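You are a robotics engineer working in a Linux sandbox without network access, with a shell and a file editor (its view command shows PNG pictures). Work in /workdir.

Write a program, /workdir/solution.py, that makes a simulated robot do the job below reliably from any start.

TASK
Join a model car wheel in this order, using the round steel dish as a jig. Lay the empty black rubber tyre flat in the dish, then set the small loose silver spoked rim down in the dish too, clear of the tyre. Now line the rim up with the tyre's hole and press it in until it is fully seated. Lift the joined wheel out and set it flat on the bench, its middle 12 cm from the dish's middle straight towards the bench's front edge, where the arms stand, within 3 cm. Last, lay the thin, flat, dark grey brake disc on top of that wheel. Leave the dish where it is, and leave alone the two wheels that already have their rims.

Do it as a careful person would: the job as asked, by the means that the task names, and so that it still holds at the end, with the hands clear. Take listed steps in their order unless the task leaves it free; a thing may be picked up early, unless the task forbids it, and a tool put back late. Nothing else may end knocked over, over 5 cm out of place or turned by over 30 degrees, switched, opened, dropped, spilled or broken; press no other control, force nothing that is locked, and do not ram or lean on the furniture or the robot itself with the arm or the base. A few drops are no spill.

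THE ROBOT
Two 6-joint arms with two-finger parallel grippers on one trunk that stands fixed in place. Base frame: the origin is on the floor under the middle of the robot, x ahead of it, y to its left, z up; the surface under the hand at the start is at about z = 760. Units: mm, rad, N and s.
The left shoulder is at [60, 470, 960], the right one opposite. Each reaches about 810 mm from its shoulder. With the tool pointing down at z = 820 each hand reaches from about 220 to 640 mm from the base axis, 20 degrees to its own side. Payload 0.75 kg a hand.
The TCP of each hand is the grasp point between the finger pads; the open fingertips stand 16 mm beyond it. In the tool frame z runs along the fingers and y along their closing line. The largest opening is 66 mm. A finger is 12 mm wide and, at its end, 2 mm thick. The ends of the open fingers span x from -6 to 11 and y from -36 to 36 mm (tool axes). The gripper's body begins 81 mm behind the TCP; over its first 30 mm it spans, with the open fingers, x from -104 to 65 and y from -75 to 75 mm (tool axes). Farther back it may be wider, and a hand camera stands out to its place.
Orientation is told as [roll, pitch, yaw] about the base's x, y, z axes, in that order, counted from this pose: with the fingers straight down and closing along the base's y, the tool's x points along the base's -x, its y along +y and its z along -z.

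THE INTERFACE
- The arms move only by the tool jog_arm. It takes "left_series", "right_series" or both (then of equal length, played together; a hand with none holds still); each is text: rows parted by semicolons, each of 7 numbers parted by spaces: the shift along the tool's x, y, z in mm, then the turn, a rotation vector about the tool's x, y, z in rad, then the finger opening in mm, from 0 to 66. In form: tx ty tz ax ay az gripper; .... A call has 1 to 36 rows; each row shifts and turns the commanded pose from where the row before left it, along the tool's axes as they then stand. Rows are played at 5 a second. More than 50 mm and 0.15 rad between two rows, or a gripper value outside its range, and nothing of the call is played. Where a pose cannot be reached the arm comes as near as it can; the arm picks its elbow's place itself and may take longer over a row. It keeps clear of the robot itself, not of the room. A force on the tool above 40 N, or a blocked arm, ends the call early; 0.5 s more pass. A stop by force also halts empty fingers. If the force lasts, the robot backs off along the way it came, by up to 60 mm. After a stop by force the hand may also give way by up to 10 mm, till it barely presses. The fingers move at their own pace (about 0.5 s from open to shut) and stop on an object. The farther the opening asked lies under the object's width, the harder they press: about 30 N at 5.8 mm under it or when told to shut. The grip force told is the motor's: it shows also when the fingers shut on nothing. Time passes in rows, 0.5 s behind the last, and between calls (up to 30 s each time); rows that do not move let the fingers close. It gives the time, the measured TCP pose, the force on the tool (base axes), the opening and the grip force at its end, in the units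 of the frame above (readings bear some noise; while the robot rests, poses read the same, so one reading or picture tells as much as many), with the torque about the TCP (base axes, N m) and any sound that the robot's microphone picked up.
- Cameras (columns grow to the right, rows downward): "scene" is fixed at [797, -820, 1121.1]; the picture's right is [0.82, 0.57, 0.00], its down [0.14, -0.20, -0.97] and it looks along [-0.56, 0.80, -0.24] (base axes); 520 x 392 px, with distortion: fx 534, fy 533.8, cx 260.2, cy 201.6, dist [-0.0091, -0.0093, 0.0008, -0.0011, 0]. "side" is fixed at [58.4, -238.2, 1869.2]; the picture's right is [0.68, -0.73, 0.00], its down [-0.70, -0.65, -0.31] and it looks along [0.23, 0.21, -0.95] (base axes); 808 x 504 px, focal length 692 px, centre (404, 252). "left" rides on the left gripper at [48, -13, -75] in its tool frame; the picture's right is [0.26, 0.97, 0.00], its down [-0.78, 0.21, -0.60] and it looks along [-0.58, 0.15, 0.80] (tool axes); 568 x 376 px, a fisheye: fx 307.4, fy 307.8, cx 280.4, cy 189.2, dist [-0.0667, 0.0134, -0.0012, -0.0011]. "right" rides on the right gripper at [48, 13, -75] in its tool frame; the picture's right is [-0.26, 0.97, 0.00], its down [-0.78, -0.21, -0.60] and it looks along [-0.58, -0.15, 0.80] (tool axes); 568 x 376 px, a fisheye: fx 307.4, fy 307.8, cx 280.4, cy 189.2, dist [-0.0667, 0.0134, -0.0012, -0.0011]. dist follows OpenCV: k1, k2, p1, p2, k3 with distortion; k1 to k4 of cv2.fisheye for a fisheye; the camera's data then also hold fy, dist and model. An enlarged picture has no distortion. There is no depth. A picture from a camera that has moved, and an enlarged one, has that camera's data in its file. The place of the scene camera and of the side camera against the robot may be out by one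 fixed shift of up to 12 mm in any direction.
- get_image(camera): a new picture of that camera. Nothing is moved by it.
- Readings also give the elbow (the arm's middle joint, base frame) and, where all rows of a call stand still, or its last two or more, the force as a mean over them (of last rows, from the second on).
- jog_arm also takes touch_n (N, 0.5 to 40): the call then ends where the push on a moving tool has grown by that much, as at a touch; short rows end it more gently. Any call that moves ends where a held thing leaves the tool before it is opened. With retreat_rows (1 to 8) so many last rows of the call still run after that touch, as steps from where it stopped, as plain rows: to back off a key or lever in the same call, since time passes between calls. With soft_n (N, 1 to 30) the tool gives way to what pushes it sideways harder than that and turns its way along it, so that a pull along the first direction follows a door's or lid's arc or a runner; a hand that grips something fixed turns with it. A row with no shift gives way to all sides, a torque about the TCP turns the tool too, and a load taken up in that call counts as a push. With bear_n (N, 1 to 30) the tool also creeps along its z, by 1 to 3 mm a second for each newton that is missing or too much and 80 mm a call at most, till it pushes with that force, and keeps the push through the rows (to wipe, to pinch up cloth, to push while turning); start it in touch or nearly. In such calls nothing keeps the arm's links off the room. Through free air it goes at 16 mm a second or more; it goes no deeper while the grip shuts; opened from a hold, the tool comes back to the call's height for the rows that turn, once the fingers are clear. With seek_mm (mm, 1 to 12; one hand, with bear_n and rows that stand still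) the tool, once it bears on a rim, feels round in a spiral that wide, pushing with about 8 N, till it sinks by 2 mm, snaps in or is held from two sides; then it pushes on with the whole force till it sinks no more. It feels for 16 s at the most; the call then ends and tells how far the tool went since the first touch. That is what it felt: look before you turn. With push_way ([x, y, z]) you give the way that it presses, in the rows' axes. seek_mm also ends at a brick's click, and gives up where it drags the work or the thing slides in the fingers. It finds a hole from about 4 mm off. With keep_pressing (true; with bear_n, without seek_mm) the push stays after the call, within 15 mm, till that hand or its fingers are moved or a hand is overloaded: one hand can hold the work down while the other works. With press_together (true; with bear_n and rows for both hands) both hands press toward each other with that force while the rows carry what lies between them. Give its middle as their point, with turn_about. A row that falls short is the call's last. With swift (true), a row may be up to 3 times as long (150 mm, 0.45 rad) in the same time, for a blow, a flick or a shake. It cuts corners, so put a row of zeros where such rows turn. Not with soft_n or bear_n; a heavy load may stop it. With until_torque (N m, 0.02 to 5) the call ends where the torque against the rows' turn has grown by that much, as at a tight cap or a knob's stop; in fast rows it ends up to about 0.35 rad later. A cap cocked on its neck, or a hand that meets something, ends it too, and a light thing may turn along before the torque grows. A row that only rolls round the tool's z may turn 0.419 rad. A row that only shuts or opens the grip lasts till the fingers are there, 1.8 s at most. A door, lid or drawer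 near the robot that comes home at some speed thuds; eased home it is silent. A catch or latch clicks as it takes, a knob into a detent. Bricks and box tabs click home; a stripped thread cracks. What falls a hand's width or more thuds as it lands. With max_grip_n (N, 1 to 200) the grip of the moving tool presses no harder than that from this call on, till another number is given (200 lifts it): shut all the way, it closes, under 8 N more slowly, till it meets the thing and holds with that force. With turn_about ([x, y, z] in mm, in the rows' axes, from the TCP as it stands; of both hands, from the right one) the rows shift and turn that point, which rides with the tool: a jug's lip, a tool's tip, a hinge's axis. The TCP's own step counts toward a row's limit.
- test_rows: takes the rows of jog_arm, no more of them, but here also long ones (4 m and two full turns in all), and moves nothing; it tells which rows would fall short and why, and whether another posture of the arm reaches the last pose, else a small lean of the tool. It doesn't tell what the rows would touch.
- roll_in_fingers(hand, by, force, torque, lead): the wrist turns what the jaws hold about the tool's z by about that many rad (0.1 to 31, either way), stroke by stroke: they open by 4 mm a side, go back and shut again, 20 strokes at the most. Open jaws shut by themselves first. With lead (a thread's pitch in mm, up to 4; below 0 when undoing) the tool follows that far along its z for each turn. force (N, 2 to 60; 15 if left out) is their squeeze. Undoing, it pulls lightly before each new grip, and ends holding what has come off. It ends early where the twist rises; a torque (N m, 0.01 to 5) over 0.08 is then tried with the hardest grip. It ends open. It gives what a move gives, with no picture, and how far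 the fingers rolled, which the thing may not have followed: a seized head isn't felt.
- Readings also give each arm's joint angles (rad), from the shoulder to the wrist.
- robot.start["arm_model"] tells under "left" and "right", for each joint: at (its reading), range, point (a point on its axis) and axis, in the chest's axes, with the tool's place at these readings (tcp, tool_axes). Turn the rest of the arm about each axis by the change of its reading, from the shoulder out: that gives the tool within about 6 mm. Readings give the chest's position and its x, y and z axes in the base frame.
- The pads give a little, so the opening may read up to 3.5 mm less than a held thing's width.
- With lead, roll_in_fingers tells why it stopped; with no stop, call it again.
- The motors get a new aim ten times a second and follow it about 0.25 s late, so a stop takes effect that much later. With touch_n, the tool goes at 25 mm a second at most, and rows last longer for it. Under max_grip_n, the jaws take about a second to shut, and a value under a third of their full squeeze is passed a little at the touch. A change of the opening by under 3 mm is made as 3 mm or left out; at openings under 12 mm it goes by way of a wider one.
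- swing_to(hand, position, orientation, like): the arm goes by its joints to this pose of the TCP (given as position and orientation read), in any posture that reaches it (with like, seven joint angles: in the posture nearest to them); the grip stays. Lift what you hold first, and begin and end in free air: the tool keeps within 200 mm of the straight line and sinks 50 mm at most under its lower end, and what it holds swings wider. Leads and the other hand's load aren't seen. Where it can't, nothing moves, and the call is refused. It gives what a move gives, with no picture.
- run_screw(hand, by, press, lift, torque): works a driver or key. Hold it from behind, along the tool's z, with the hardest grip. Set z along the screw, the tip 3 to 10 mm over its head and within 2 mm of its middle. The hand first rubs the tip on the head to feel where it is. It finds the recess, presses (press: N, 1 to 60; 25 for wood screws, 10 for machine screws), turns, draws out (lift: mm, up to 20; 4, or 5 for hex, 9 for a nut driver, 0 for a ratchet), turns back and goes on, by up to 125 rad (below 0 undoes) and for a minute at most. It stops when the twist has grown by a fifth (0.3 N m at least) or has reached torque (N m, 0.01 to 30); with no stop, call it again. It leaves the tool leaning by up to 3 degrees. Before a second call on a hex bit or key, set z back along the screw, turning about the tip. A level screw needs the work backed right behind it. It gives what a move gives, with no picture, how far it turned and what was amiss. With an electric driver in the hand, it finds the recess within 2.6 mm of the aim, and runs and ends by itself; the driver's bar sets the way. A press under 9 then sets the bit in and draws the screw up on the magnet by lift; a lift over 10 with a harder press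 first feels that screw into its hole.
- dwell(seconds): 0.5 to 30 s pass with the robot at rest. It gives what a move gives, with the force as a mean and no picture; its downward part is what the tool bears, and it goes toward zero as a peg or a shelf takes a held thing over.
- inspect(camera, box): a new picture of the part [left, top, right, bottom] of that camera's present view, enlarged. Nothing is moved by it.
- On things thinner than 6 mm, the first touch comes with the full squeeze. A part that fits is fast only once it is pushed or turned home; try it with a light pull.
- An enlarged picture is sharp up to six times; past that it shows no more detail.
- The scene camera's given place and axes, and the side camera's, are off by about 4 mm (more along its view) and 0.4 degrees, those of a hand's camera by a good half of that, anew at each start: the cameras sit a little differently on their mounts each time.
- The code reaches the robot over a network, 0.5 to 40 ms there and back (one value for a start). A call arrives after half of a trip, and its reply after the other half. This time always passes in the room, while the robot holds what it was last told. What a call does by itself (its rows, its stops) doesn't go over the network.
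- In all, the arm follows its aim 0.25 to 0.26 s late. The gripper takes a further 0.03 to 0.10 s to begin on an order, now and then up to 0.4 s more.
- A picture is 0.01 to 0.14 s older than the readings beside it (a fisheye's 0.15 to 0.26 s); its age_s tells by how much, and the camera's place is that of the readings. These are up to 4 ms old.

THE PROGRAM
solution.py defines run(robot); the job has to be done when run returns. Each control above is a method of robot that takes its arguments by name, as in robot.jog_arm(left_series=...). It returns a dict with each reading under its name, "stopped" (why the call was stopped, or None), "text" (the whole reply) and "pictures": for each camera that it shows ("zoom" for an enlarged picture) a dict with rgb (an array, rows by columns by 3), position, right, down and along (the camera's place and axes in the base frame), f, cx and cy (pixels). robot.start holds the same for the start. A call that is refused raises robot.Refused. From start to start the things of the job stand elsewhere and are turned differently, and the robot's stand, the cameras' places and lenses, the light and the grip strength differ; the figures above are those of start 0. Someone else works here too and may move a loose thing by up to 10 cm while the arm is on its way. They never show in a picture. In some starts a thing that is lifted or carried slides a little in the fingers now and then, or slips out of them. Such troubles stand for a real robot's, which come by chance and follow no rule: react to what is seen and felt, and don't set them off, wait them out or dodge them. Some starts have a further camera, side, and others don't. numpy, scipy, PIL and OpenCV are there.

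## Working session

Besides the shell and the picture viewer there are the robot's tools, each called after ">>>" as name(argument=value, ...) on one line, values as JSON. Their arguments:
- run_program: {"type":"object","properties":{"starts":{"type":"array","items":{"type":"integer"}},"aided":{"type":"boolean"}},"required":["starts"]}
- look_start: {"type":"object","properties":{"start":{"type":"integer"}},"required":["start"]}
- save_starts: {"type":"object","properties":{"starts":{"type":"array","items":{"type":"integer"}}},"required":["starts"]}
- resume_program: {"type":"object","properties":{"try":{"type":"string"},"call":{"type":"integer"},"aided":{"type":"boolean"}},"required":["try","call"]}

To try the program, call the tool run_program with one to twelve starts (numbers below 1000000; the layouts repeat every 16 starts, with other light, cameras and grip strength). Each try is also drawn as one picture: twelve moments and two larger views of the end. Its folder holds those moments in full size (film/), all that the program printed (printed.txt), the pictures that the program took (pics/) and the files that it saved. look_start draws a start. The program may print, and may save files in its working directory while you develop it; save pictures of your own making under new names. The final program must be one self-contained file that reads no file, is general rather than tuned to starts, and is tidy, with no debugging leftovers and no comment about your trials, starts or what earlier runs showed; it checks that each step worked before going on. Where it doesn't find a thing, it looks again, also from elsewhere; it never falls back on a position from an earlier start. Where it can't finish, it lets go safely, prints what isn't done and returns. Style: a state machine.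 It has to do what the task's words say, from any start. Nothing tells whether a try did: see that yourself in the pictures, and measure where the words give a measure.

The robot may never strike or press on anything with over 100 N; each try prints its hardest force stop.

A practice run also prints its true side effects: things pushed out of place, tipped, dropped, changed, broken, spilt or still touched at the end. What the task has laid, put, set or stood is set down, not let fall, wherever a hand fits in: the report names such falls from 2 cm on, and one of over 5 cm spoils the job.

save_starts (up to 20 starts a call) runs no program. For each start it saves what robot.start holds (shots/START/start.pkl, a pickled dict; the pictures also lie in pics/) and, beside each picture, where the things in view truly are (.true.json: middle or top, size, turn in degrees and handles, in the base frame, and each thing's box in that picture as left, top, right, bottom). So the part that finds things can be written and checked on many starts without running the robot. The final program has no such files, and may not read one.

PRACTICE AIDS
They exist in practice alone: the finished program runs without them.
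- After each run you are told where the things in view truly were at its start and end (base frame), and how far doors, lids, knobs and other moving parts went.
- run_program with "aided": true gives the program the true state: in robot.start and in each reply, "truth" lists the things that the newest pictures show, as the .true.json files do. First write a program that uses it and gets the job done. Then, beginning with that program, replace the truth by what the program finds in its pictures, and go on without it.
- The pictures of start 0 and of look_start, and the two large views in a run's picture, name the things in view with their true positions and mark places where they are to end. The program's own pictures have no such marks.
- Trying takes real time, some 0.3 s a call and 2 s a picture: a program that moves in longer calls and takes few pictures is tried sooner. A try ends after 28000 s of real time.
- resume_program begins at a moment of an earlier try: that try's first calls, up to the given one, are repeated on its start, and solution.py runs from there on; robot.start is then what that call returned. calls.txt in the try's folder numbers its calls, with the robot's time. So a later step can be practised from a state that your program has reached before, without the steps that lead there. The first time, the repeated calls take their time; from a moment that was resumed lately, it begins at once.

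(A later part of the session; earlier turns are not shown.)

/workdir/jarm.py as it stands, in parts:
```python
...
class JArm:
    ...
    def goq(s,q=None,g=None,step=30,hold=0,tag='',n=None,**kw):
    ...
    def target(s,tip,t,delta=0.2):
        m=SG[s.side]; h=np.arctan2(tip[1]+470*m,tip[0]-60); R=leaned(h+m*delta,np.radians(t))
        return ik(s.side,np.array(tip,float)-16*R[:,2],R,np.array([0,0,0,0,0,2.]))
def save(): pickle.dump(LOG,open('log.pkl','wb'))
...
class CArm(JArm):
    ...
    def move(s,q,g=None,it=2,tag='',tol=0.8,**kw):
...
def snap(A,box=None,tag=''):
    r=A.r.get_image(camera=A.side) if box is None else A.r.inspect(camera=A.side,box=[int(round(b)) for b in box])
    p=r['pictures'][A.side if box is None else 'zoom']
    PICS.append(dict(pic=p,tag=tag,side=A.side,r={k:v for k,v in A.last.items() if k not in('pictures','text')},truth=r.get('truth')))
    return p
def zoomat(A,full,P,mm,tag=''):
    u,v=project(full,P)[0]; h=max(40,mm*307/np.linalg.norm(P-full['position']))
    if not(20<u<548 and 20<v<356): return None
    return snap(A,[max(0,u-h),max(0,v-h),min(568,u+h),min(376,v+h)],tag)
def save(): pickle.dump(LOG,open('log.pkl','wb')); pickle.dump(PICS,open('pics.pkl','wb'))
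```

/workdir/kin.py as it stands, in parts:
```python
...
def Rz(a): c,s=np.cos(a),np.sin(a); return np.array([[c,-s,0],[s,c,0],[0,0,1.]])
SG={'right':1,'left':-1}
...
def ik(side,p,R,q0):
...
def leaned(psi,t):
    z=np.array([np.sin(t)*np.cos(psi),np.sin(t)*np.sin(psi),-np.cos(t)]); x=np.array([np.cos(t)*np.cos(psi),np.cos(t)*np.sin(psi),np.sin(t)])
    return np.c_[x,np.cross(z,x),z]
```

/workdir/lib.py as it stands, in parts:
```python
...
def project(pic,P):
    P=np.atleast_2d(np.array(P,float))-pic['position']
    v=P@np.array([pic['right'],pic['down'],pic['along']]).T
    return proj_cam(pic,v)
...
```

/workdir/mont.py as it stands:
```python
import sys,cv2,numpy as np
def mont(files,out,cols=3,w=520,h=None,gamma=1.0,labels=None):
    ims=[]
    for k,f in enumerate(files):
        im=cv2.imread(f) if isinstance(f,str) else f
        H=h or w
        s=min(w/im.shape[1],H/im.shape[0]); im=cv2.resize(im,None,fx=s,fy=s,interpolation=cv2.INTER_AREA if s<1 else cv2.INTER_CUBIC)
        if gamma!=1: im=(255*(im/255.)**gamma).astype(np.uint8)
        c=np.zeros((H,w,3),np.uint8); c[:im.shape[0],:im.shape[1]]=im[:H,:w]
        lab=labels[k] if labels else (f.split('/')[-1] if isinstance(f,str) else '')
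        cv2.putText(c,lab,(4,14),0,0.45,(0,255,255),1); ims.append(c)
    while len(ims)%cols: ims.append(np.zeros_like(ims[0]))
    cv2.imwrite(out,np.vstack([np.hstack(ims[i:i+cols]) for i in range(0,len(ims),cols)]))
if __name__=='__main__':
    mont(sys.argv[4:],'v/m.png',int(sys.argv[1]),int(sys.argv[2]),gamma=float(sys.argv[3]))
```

>>> run_program(starts=[0], aided=true)

```text
start 0: the program ran to its end; ended at 48 s after 67 calls; force stops 0; side effects: none; picture: runs/004_start0/film.png
truly, at the start (base frame, mm): front model tyre middle [421.0, 143.0, 765.0], turned 175.0 degrees; steel parts dish middle [478.0, -18.0, 768.0], turned -90.0 degrees; front silver model wheel middle [390.0, 100.0, 764.0], turned -90.0 degrees; bench front strip top [315.0, 50.0, 760.0], turned -90.0 degrees; grey brake disc middle [325.0, -181.0, 762.0], turned 89.0 degrees; steel tweezers middle [456.0, -250.0, 764.0], turned -90.0 degrees; tweezers leaf middle [451.0, -250.0, 763.0], turned to -0.0 degrees (shut 0.0, open 4.0); red cabin tub middle [506.0, 102.0, 771.0], turned -70.0 degrees; black chassis pan middle [667.0, -105.0, 770.0], turned -90.0 degrees; small clear bag middle [630.0, 38.0, 763.0]; red headlamp cover pair middle [658.0, 25.0, 761.0], turned -99.0 degrees; instruction sheet middle [704.0, -237.0, 760.0], its own corners [[576.0, -146.0, 760.0], [575.0, -328.0, 760.0], [832.0, -329.0, 760.0], [833.0, -147.0, 760.0]], 100% lying open; kit box lid middle [595.0, -432.0, 780.0], turned 0.0 degrees; model engine middle [718.0, -107.0, 774.0], turned -90.0 degrees; toothpick middle [687.0, 30.0, 766.0], turned -171.0 degrees; red dashboard middle [693.0, 16.0, 769.0], turned -169.0 degrees
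truly, at the end (base frame, mm): front model tyre middle [476.0, 216.0, 765.0], turned 170.0 degrees; steel parts dish middle [478.0, -18.0, 768.0], turned -90.0 degrees; front silver model wheel middle [390.0, 100.0, 764.0], turned -90.0 degrees; bench front strip top [315.0, 50.0, 760.0], turned -90.0 degrees; grey brake disc middle [325.0, -181.0, 762.0], turned 89.0 degrees; steel tweezers middle [456.0, -250.0, 764.0], turned -90.0 degrees; tweezers leaf middle [451.0, -250.0, 763.0], turned to -0.0 degrees (shut 0.0, open 4.0); grey sanding stick middle [465.0, 450.0, 762.0], turned -86.0 degrees; red cabin tub middle [506.0, 102.0, 771.0], turned -70.0 degrees; red car seat middle [625.0, 251.0, 771.0], turned -150.0 degrees; left-hand red intake duct middle [647.0, 215.0, 765.0], turned -52.0 degrees; steel paint stirrer middle [532.0, 628.0, 761.0], turned 0.0 degrees; right-hand red intake duct middle [691.0, 251.0, 766.0], turned -64.0 degrees; black chassis pan middle [667.0, -105.0, 770.0], turned -90.0 degrees; small clear bag middle [630.0, 38.0, 763.0]; red car seat middle [712.0, 268.0, 776.0], turned -68.0 degrees
truly, parts that move: tweezers leaf turns from 0 (shut) to 4 (open) degrees: -0 at the start, -0 to -0 on the way, -0 at the end
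move park 0 [2.4 2.2 8.1] [ 1.  2. -7. -7.  5.  4.]
move look 1 [0.  0.3 1.5] [ 0. -8. -7. -1.  1.  1.]
move look 1 [ 0.2 -0.3 -0.1] [ 1. -8. -1. -3. -3.  3.]
move look 0 [-0.1 -0.2  0.5] [ 1. -7. -3. -4. -1.  3.]
move look 1 [ 0.4 -1.   0.5] [ 0. -7. -2. -1.  0.  3.]
move look 1 [ 0.   1.6 -1.5] [ 1. -6. -1. -9.  4.  8.]
move look 1 [-0.8  1.6 -1.9] [ 1. -8.  1.  3.  3. -1.]
move look 1 [-0.6  1.4 -3.8] [  1. -11.   3.   4.   1.   0.]
move look 1 [-0.9  1.  -3.8] [  1. -14.   2.  -0.  -3.   3.]
move park 0 [-1.8 -0.8  4.6] [ 1.  2. -5. -8.  2.  7.]
move look 1 [ 0.   0.1 -0.4] [ 0. -5. -5.  0.  1.  1.]
move look 1 [ 0.8  0.2 -2. ] [ -0. -10.   2.   1.   3.   1.]
move look 1 [-1.1 -1.7 -3.6] [ -0. -12.   1.   2.   1.   1.]
move look 1 [-0.5 -0.9 -1.3] [ 0. -5.  0.  4.  2.  1.]
move look 1 [ 0.7  1.7 -0.1] [ 0. -4. -0.  2.  4. -4.]
move look 1 [ 1.2  1.4 -0.5] [-1. -2.  1.  2.  4. -4.]
```

```bash
cd /workdir; cat > showp.py <<'EOF'
import sys,pickle,cv2
from mont import mont
P=pickle.load(open(sys.argv[1]+'/pics.pkl','rb'))
sel=eval(sys.argv[2]); cols=int(sys.argv[3]); w=int(sys.argv[4]); g=float(sys.argv[5]) if len(sys.argv)>5 else 0.7
I=[i for i,p in enumerate(P) if sel(i,p['tag'])]
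mont([P[i]['pic']['rgb'][:,:,::-1].copy() for i in I],'v/m.png',cols,w,h=int(w*.67) if all(P[i]['tag']=='full' for i in I) else w,gamma=g,labels=['%d %s'%(i,P[i]['tag']) for i in I])
EOF
python3 showp.py runs/004_start0 "lambda i,t:t=='full'" 4 400; cp v/m.png v/a.png;  python3 showp.py runs/004_start0 "lambda i,t:t!='full'" 6 270 0.6
```

```text
(no output)
```

View /workdir/v/a.png

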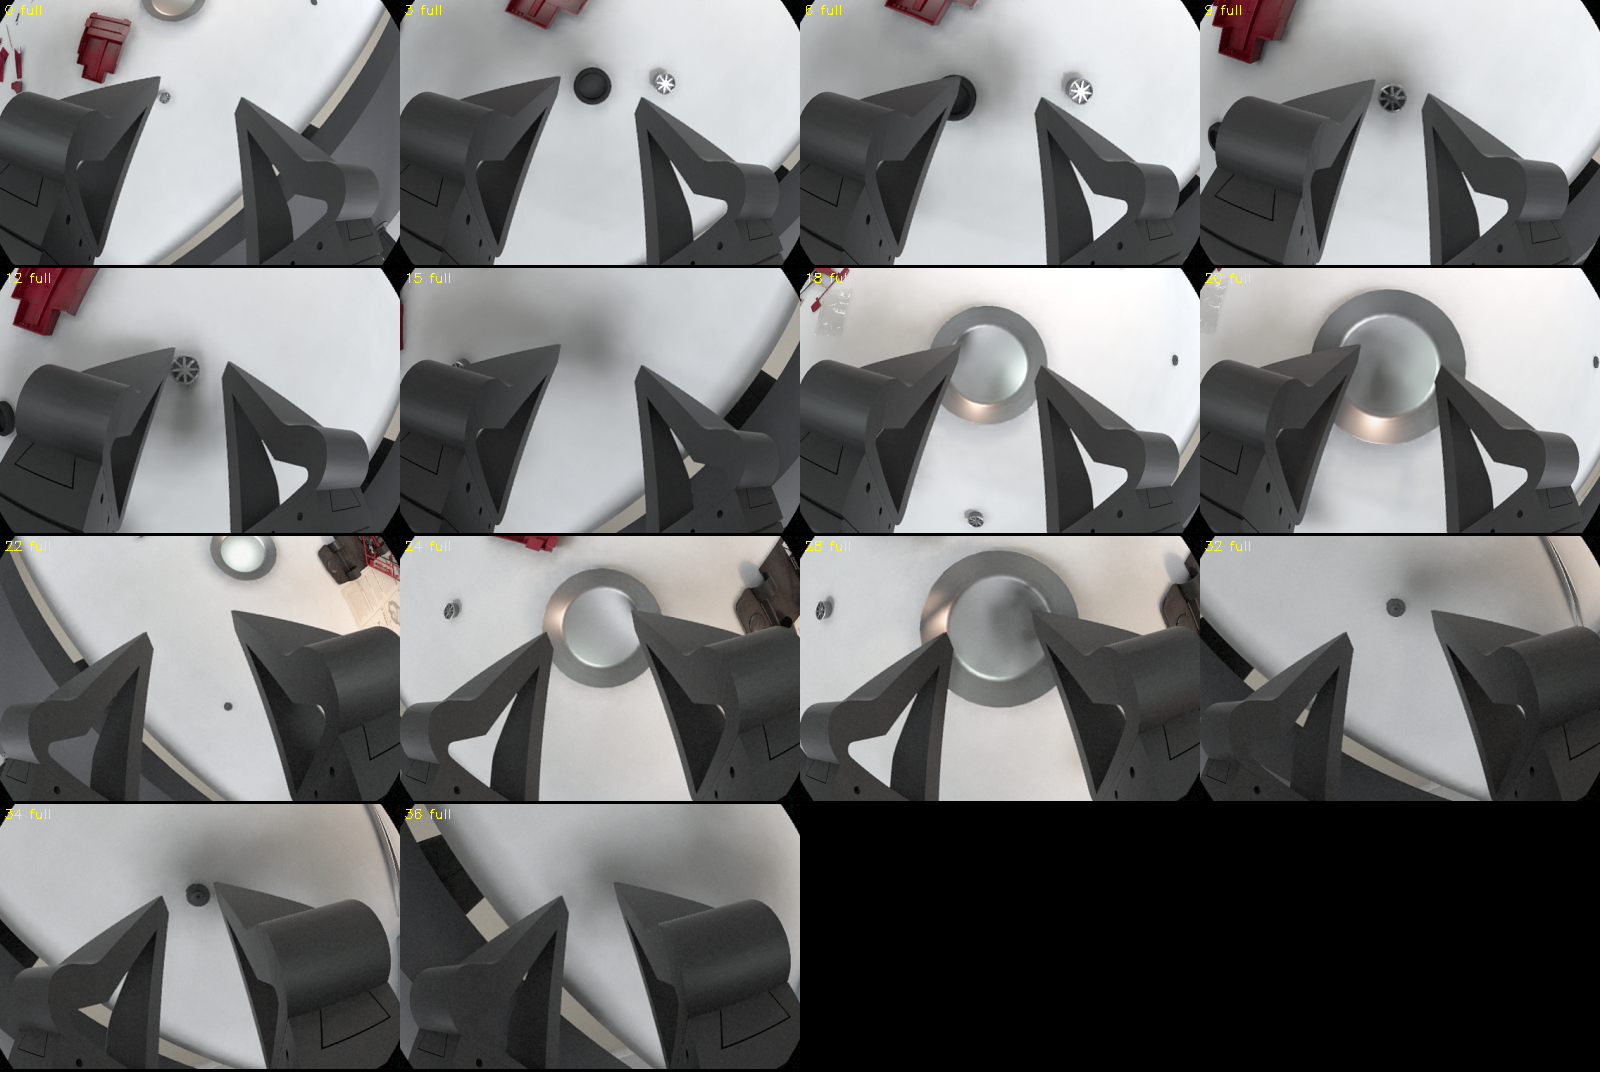

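View /workdir/v/m.png

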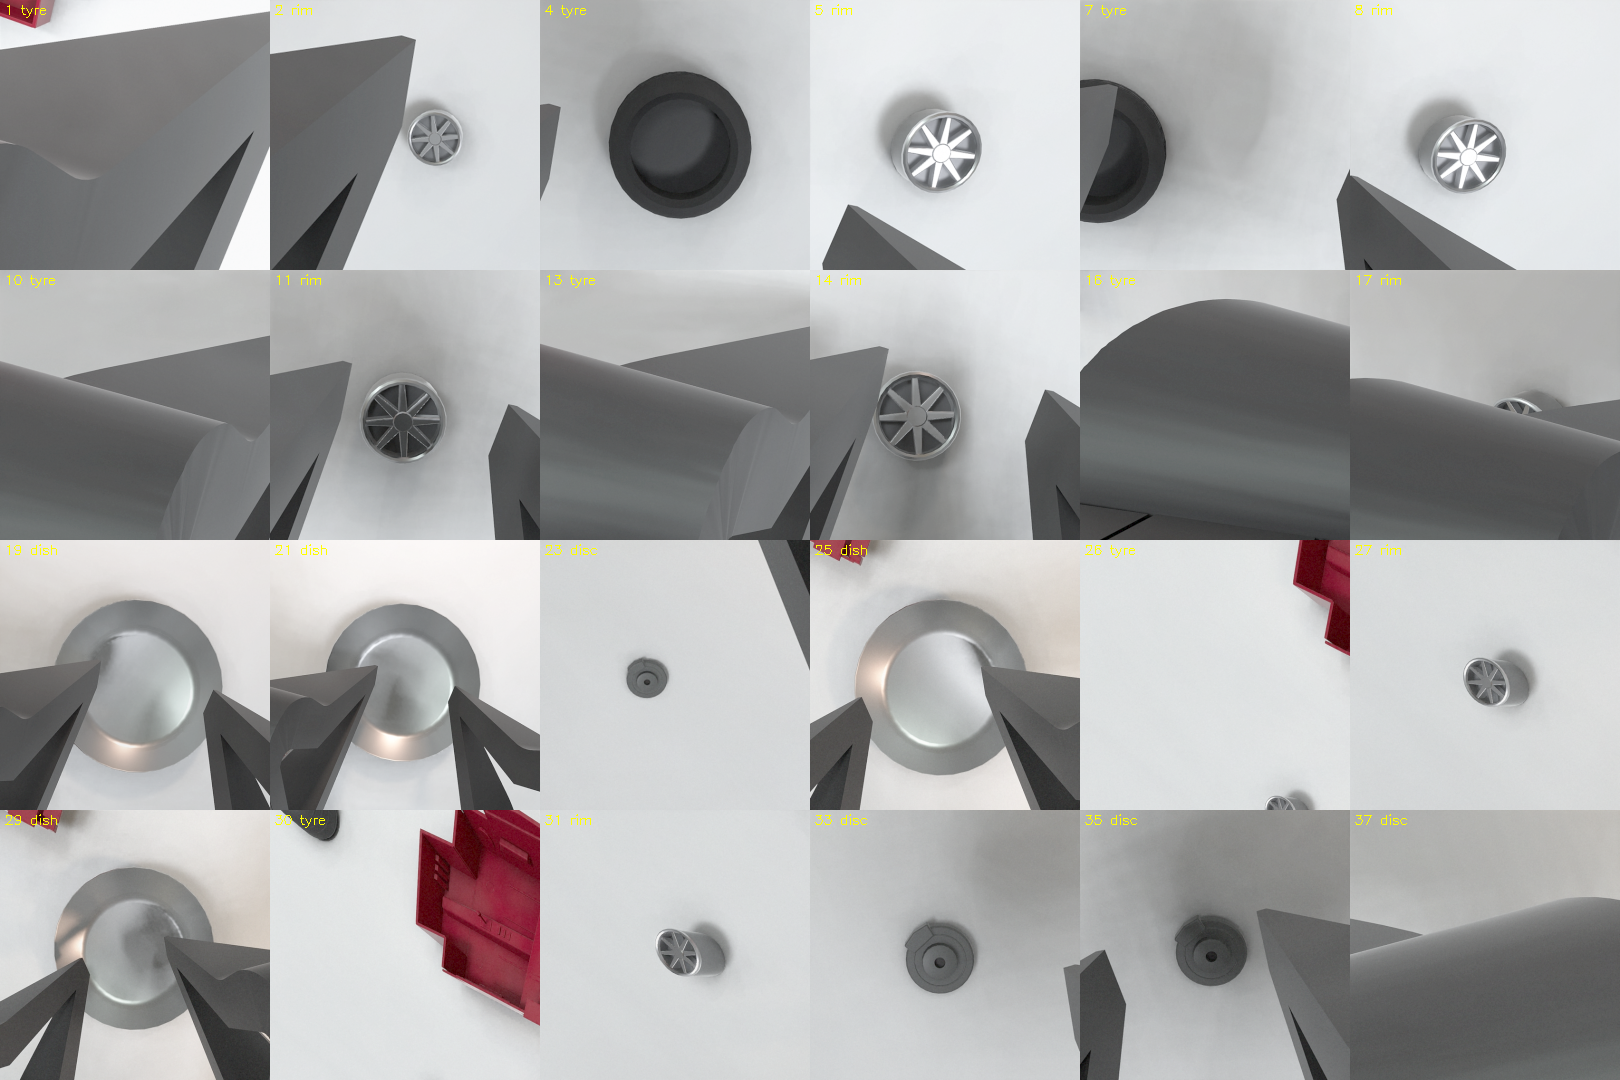

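```bash
cd /workdir; cat > solution.py <<'EOF'
import sys; sys.path.insert(0,'/workdir')
from jarm import *
def run(robot):
    T={t['name']:np.array(t.get('centre',[0,0,0])) for t in robot.start['truth']}
    O=dict(tyre=T['front model tyre'],rim=T['front silver model wheel'],dish=T['steel parts dish'],disc=T['grey brake disc'])
    L=CArm(robot,'left'); A=CArm(robot,'right')
    def low(H,P,t,back,up):
        m=SG[H.side]; h=np.arctan2(P[1]+470*m,P[0]-60); R=leaned(h,np.radians(t))@Rz(np.pi)
        tip=P+np.array([-np.cos(h)*back,-np.sin(h)*back,up])
        return ik(H.side,tip-16*R[:,2],R,np.zeros(6))
    L.move(low(L,np.array([330,330,900]),10,0,0),it=1)
    for n,back in (('tyre',20),('rim',20),('dish',60)):
        A.move(low(A,O[n],58,back,90),it=1)
        A.move(low(A,O[n],58,back,30),it=3)
        f=snap(A,tag='full'); zoomat(A,f,O[n],60 if n=='dish' else 18,tag=n)
        A.move(low(A,O[n],58,back,90),it=1)
    A.move(low(A,np.array([330,-330,900]),10,0,0),it=1)
    L.move(low(L,O['disc'],58,20,90),it=1); L.move(low(L,O['disc'],58,20,30),it=3)
    f=snap(L,tag='full'); zoomat(L,f,O['disc'],18,tag='disc')
    L.move(low(L,O['disc'],58,20,90),it=1)
    save()
EOF
```

```text
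(no output)
```

>>> run_program(starts=[3], aided=true)

```text
start 3: the program ran to its end; ended at 42 s after 30 calls; force stops 0; side effects: none; picture: runs/005_start3/film.png
truly, at the start (base frame, mm): front model tyre middle [397.0, 60.0, 765.0], turned -180.0 degrees; steel parts dish middle [482.0, -41.0, 768.0], turned -90.0 degrees; front silver model wheel middle [390.0, 100.0, 764.0], turned -90.0 degrees; bench front strip top [315.0, 50.0, 760.0], turned -90.0 degrees; grey brake disc middle [346.0, -178.0, 762.0], turned -23.0 degrees; red cabin tub middle [506.0, 103.0, 771.0], turned -70.0 degrees; steel tweezers middle [456.0, -250.0, 764.0], turned -90.0 degrees; tweezers leaf middle [452.0, -250.0, 763.0], turned to -0.0 degrees (shut 0.0, open 4.0); red car seat middle [625.0, 251.0, 771.0], turned -150.0 degrees; small clear bag middle [630.0, 38.0, 763.0]; left-hand red intake duct middle [647.0, 215.0, 765.0], turned -52.0 degrees; red headlamp cover pair middle [658.0, 26.0, 761.0], turned -99.0 degrees; grey sanding stick middle [465.0, 450.0, 762.0], turned -86.0 degrees; toothpick middle [698.0, 86.0, 761.0], turned -100.0 degrees; toothpick middle [687.0, 30.0, 766.0], turned -171.0 degrees; right-hand red intake duct middle [691.0, 251.0, 766.0], turned -64.0 degrees
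truly, at the end (base frame, mm): front model tyre middle [397.0, 60.0, 765.0], turned -180.0 degrees; steel parts dish middle [482.0, -41.0, 768.0], turned -90.0 degrees; front silver model wheel middle [390.0, 100.0, 764.0], turned -90.0 degrees; bench front strip top [315.0, 50.0, 760.0], turned -90.0 degrees; grey brake disc middle [395.0, -127.0, 762.0], turned -24.0 degrees; steel tweezers middle [456.0, -250.0, 764.0], turned -90.0 degrees; tweezers leaf middle [452.0, -250.0, 763.0], turned to -0.0 degrees (shut 0.0, open 4.0); red cabin tub middle [506.0, 103.0, 771.0], turned -70.0 degrees; black chassis pan middle [667.0, -105.0, 770.0], turned -90.0 degrees; kit box lid middle [595.0, -432.0, 780.0], turned 0.0 degrees; small clear bag middle [630.0, 38.0, 763.0]; red headlamp cover pair middle [658.0, 26.0, 761.0], turned -99.0 degrees; clear window piece middle [438.0, -689.0, 767.0], turned -170.0 degrees; instruction sheet middle [704.0, -237.0, 760.0], its own corners [[576.0, -146.0, 760.0], [575.0, -328.0, 760.0], [832.0, -328.0, 760.0], [833.0, -147.0, 760.0]], 100% lying open; open kit box middle [385.0, -715.0, 784.0], turned -180.0 degrees; model engine middle [718.0, -107.0, 774.0], turned -90.0 degrees
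truly, parts that move: tweezers leaf turns from 0 (shut) to 4 (open) degrees: -0 at the start, -0 to -0 on the way, -0 at the end
move  0 [ 3.  -3.3  9.7] [-2.  0. -2.  0. -1.  1.]
move  0 [0.9 2.8 4.5] [ -4. -11.  -1. -45.   4.  49.]
move  2 [1.6 2.8 2.7] [ -4. -11.   5. -45.  14.  95.]
move  0 [ -1.8   4.8 -16.7] [ -4. -38.   5. -45.   8.  95.]
move  0 [-0.9  6.5 -1.2] [-16. -47.  21. -45.  11.  95.]
move  2 [-0.3  0.3 -0.6] [ -15.  -54.   26. -155.   20.  205.]
move  0 [-0.8  1.1 -0.8] [ -15.  -56.   27. -155.   15.  205.]
move  0 [-9.6  8.4 12.6] [ -37.  -38.   21. -210.   14.  261.]
move  2 [-5.9  0.6 25.7] [ -71.  111.   21. -312.  116.  363.]
move  0 [-7.5  7.7 22.6] [ -71.  145.   29. -312.  150.  363.]
move  0 [-40.  -53.1  50.2] [-206.  198.   52.  -50. -138.  -36.]
move  0 [ 0.6  2.  -8.4] [   0.   -6.   -2.  113.    1. -109.]
move  2 [ 3.9  3.5 -3.6] [   0.  -13.    4.  198.   12. -195.]
move  0 [ 0.7  1.5 -1.3] [   2.  -12.   -2.  198.    4. -195.]
```

```bash
cd /workdir; python3 showp.py runs/005_start3 "lambda i,t:t!='full'" 3 520 0.5
```

```text
(no output)
```

View /workdir/v/m.png

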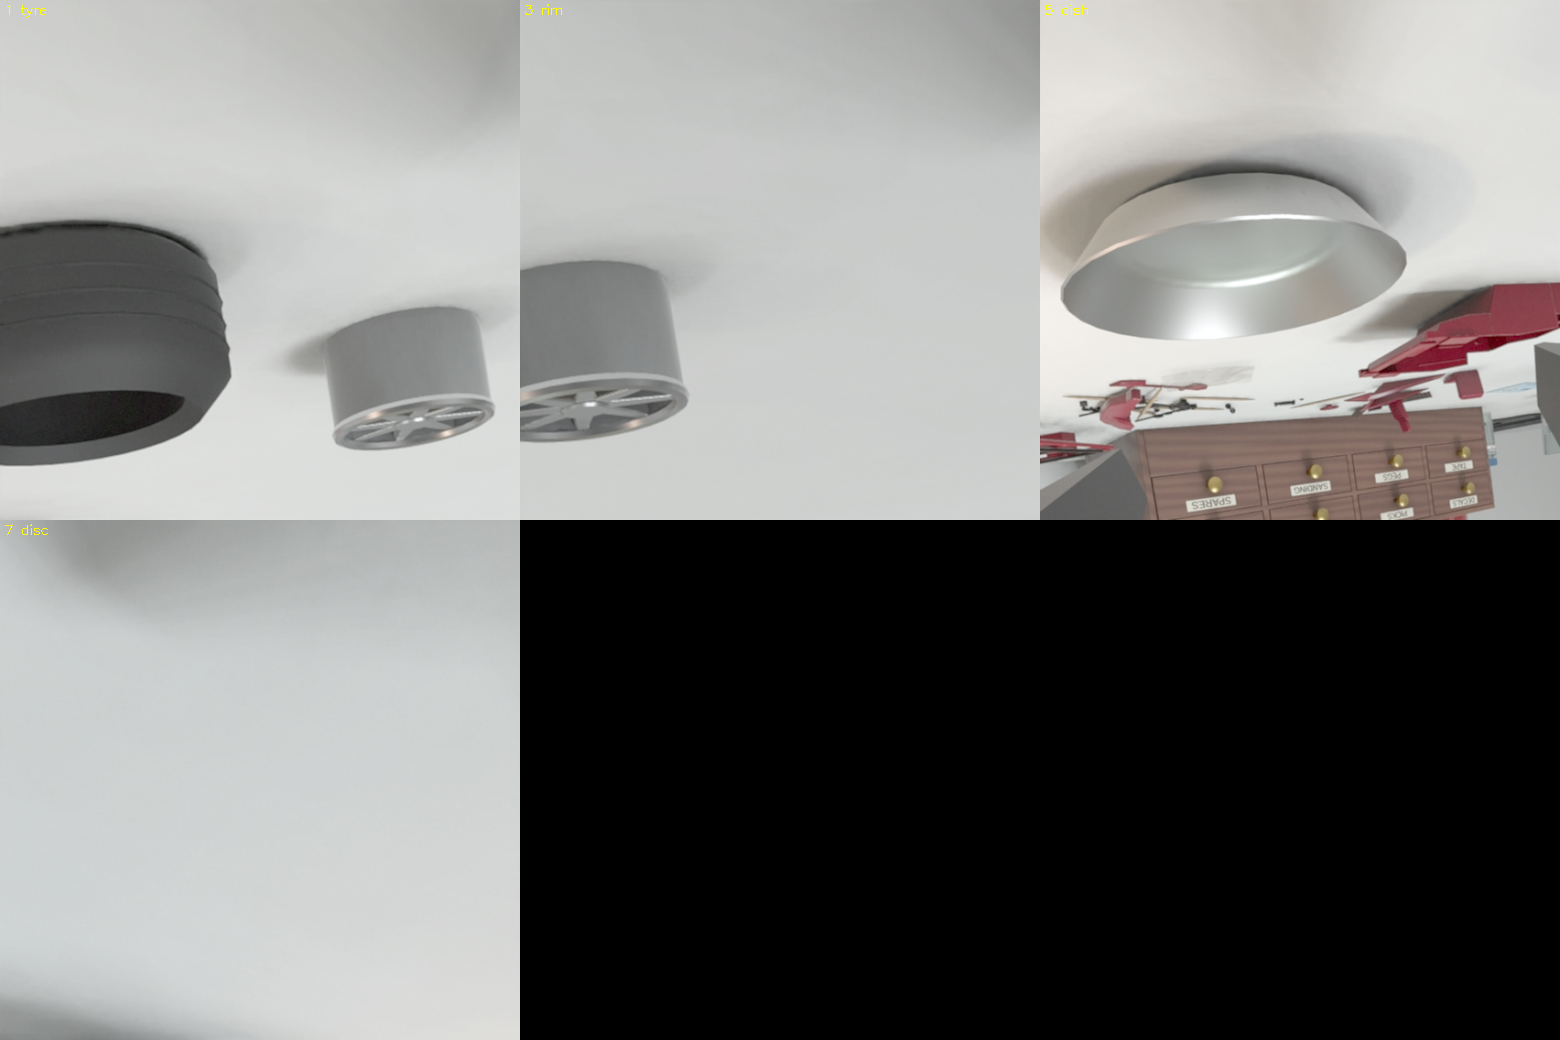

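```bash
cd /workdir; cat > rect.py <<'EOF'
import numpy as np,cv2
from lib import project
def rectify(pic,C,half,ppm):
    n=int(2*half*ppm); g=(np.arange(n)-(n-1)/2)/ppm
    X,Y=np.meshgrid(g,g); P=np.c_[C[0]+X.ravel(),C[1]+Y.ravel(),np.full(n*n,C[2])]
    uv=project(pic,P).astype(np.float32).reshape(n,n,2)
    return cv2.remap(pic['rgb'],uv[...,0],uv[...,1],cv2.INTER_CUBIC)
EOF
python3 - <<'EOF'
import pickle,json,cv2,numpy as np
from rect import *
from mont import mont
P=pickle.load(open('runs/004_start0/pics.pkl','rb'))
def ld(f):
    d=json.load(open(f+'.json')); d={k:np.array(v) if isinstance(v,list) else v for k,v in d.items()}; d['rgb']=cv2.imread(f+'.png')[:,:,::-1].copy(); return d
o=ld('runs/002_start0/pics/008_zoom')
ims=[]
for pic,C,h,g in [(P[4]['pic'],[421,143,770],16,3.5),(o,[421,143,770],16,3.5),(P[11]['pic'],[390,100,768],13,1),(P[35]['pic'],[325,-181,762],12,2.5),(P[8]['pic'],[390,100,768],13,1),(P[25]['pic'],[478,-18,777],52,1)]:
    im=rectify(pic,np.array(C),h,260/h); ims.append(np.clip(im*float(g),0,255).astype(np.uint8)[:,:,::-1].copy())
mont(ims,'v/m.png',3,520)
print({k:v for k,v in P[4]['pic'].items() if k!='rgb'})
EOF
```

```text
{'position': array([444.2, 132.6, 915.2]), 'right': array([-0.6247, -0.7777,  0.0702]), 'down': array([-0.7061,  0.6009,  0.3744]), 'along': array([-0.3333,  0.1843, -0.9246]), 'f': 1666.3, 'cx': 333.7, 'cy': 677.3, 'age_s': 0.208}
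```

View /workdir/v/m.png

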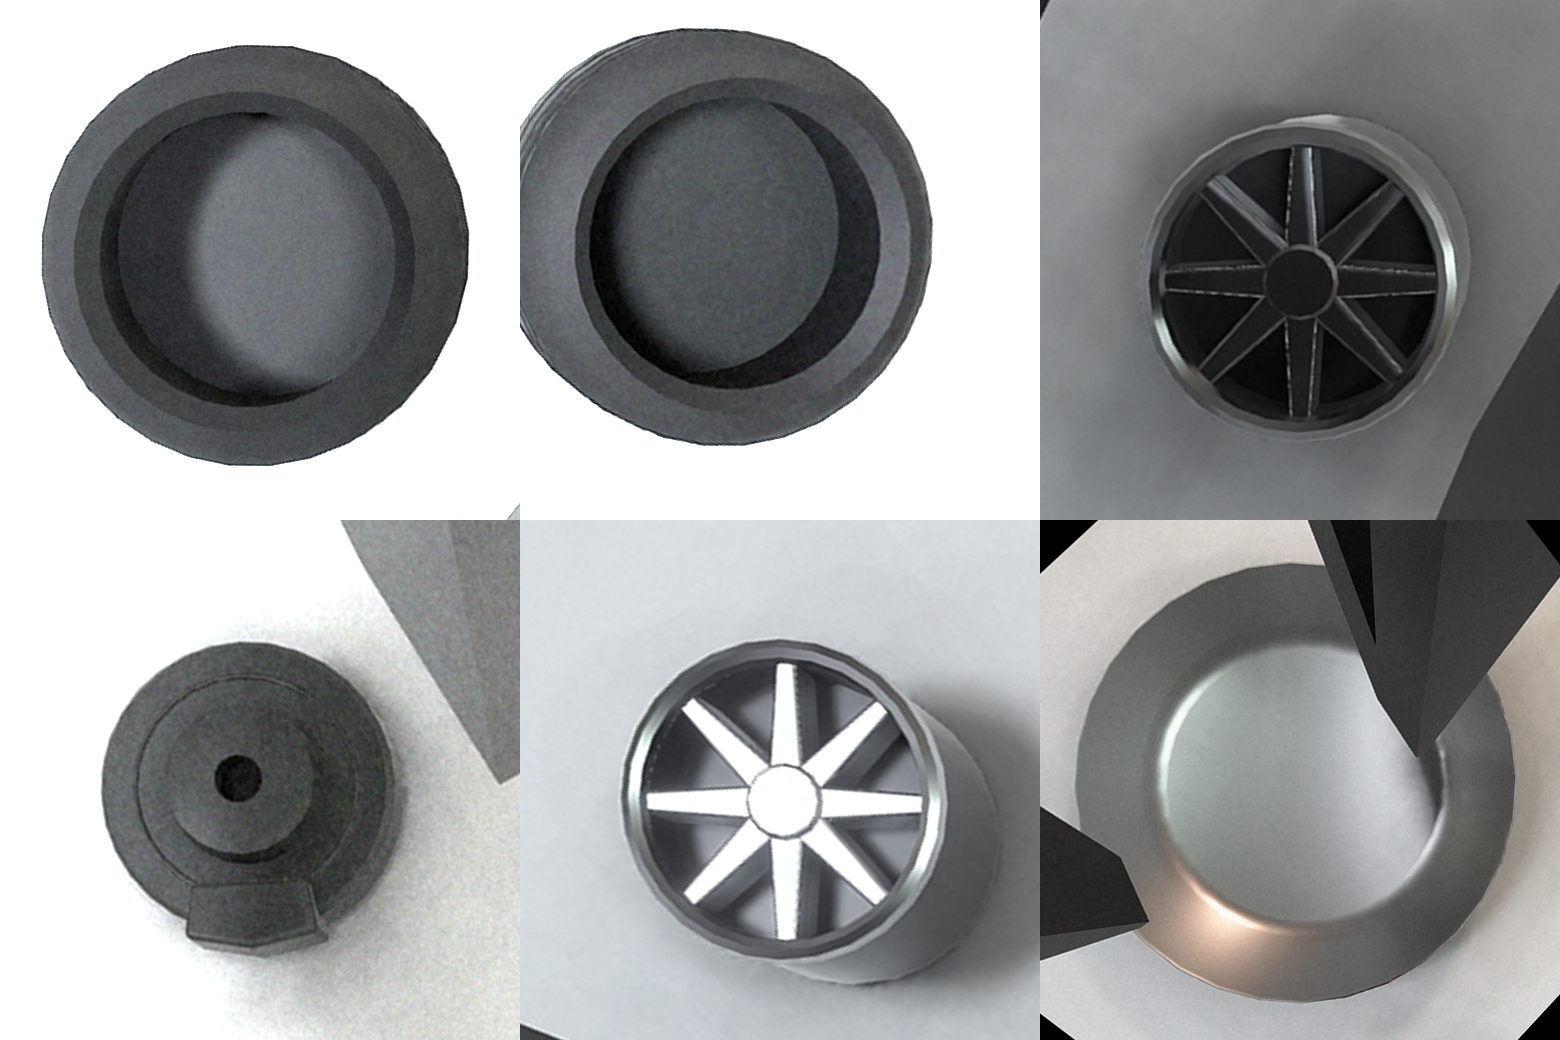

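```bash
cd /workdir; cat > solution.py <<'EOF'
import sys; sys.path.insert(0,'/workdir')
from jarm import *
def run(robot):
    T={t['name']:np.array(t.get('centre',[0,0,0])) for t in robot.start['truth']}
    O=dict(tyre=T['front model tyre'],rim=T['front silver model wheel'],dish=T['steel parts dish'],disc=T['grey brake disc'])
    L=CArm(robot,'left'); A=CArm(robot,'right')
    rng=np.random.default_rng(1)
    y0=O['rim'][1]-100
    for H,G in ((L,A),(A,L)):
        m=SG[H.side]
        G.move(G.target([330,m*380,900],5),tag='park',it=1)
        H.move(H.target([330,y0-m*30,880],12),tag='f',it=1)
        for g in (66,40,20,8):
            H.goq(g=g,hold=4); snap(H,tag='finger%d'%g); snap(H,[170,50,400,200],tag='tips%d'%g)
        k=0
        while k<14:
            P=np.array([rng.uniform(330,500),y0+rng.uniform(-160,130),rng.uniform(860,960)]); r=np.hypot(P[0]-60,P[1]+470*m)
            q=H.target(P,max(0,(r-560)/3.6)+rng.uniform(0,12),rng.uniform(0.2,0.5))
            if q is None or q[4]<0.3 or q[2]<0.7 or q[5]>2.95: continue
            H.move(q,g=66,it=1); H.goq(hold=2); snap(H,tag='full'); k+=1
    save()
EOF
```

```text
(no output)
```

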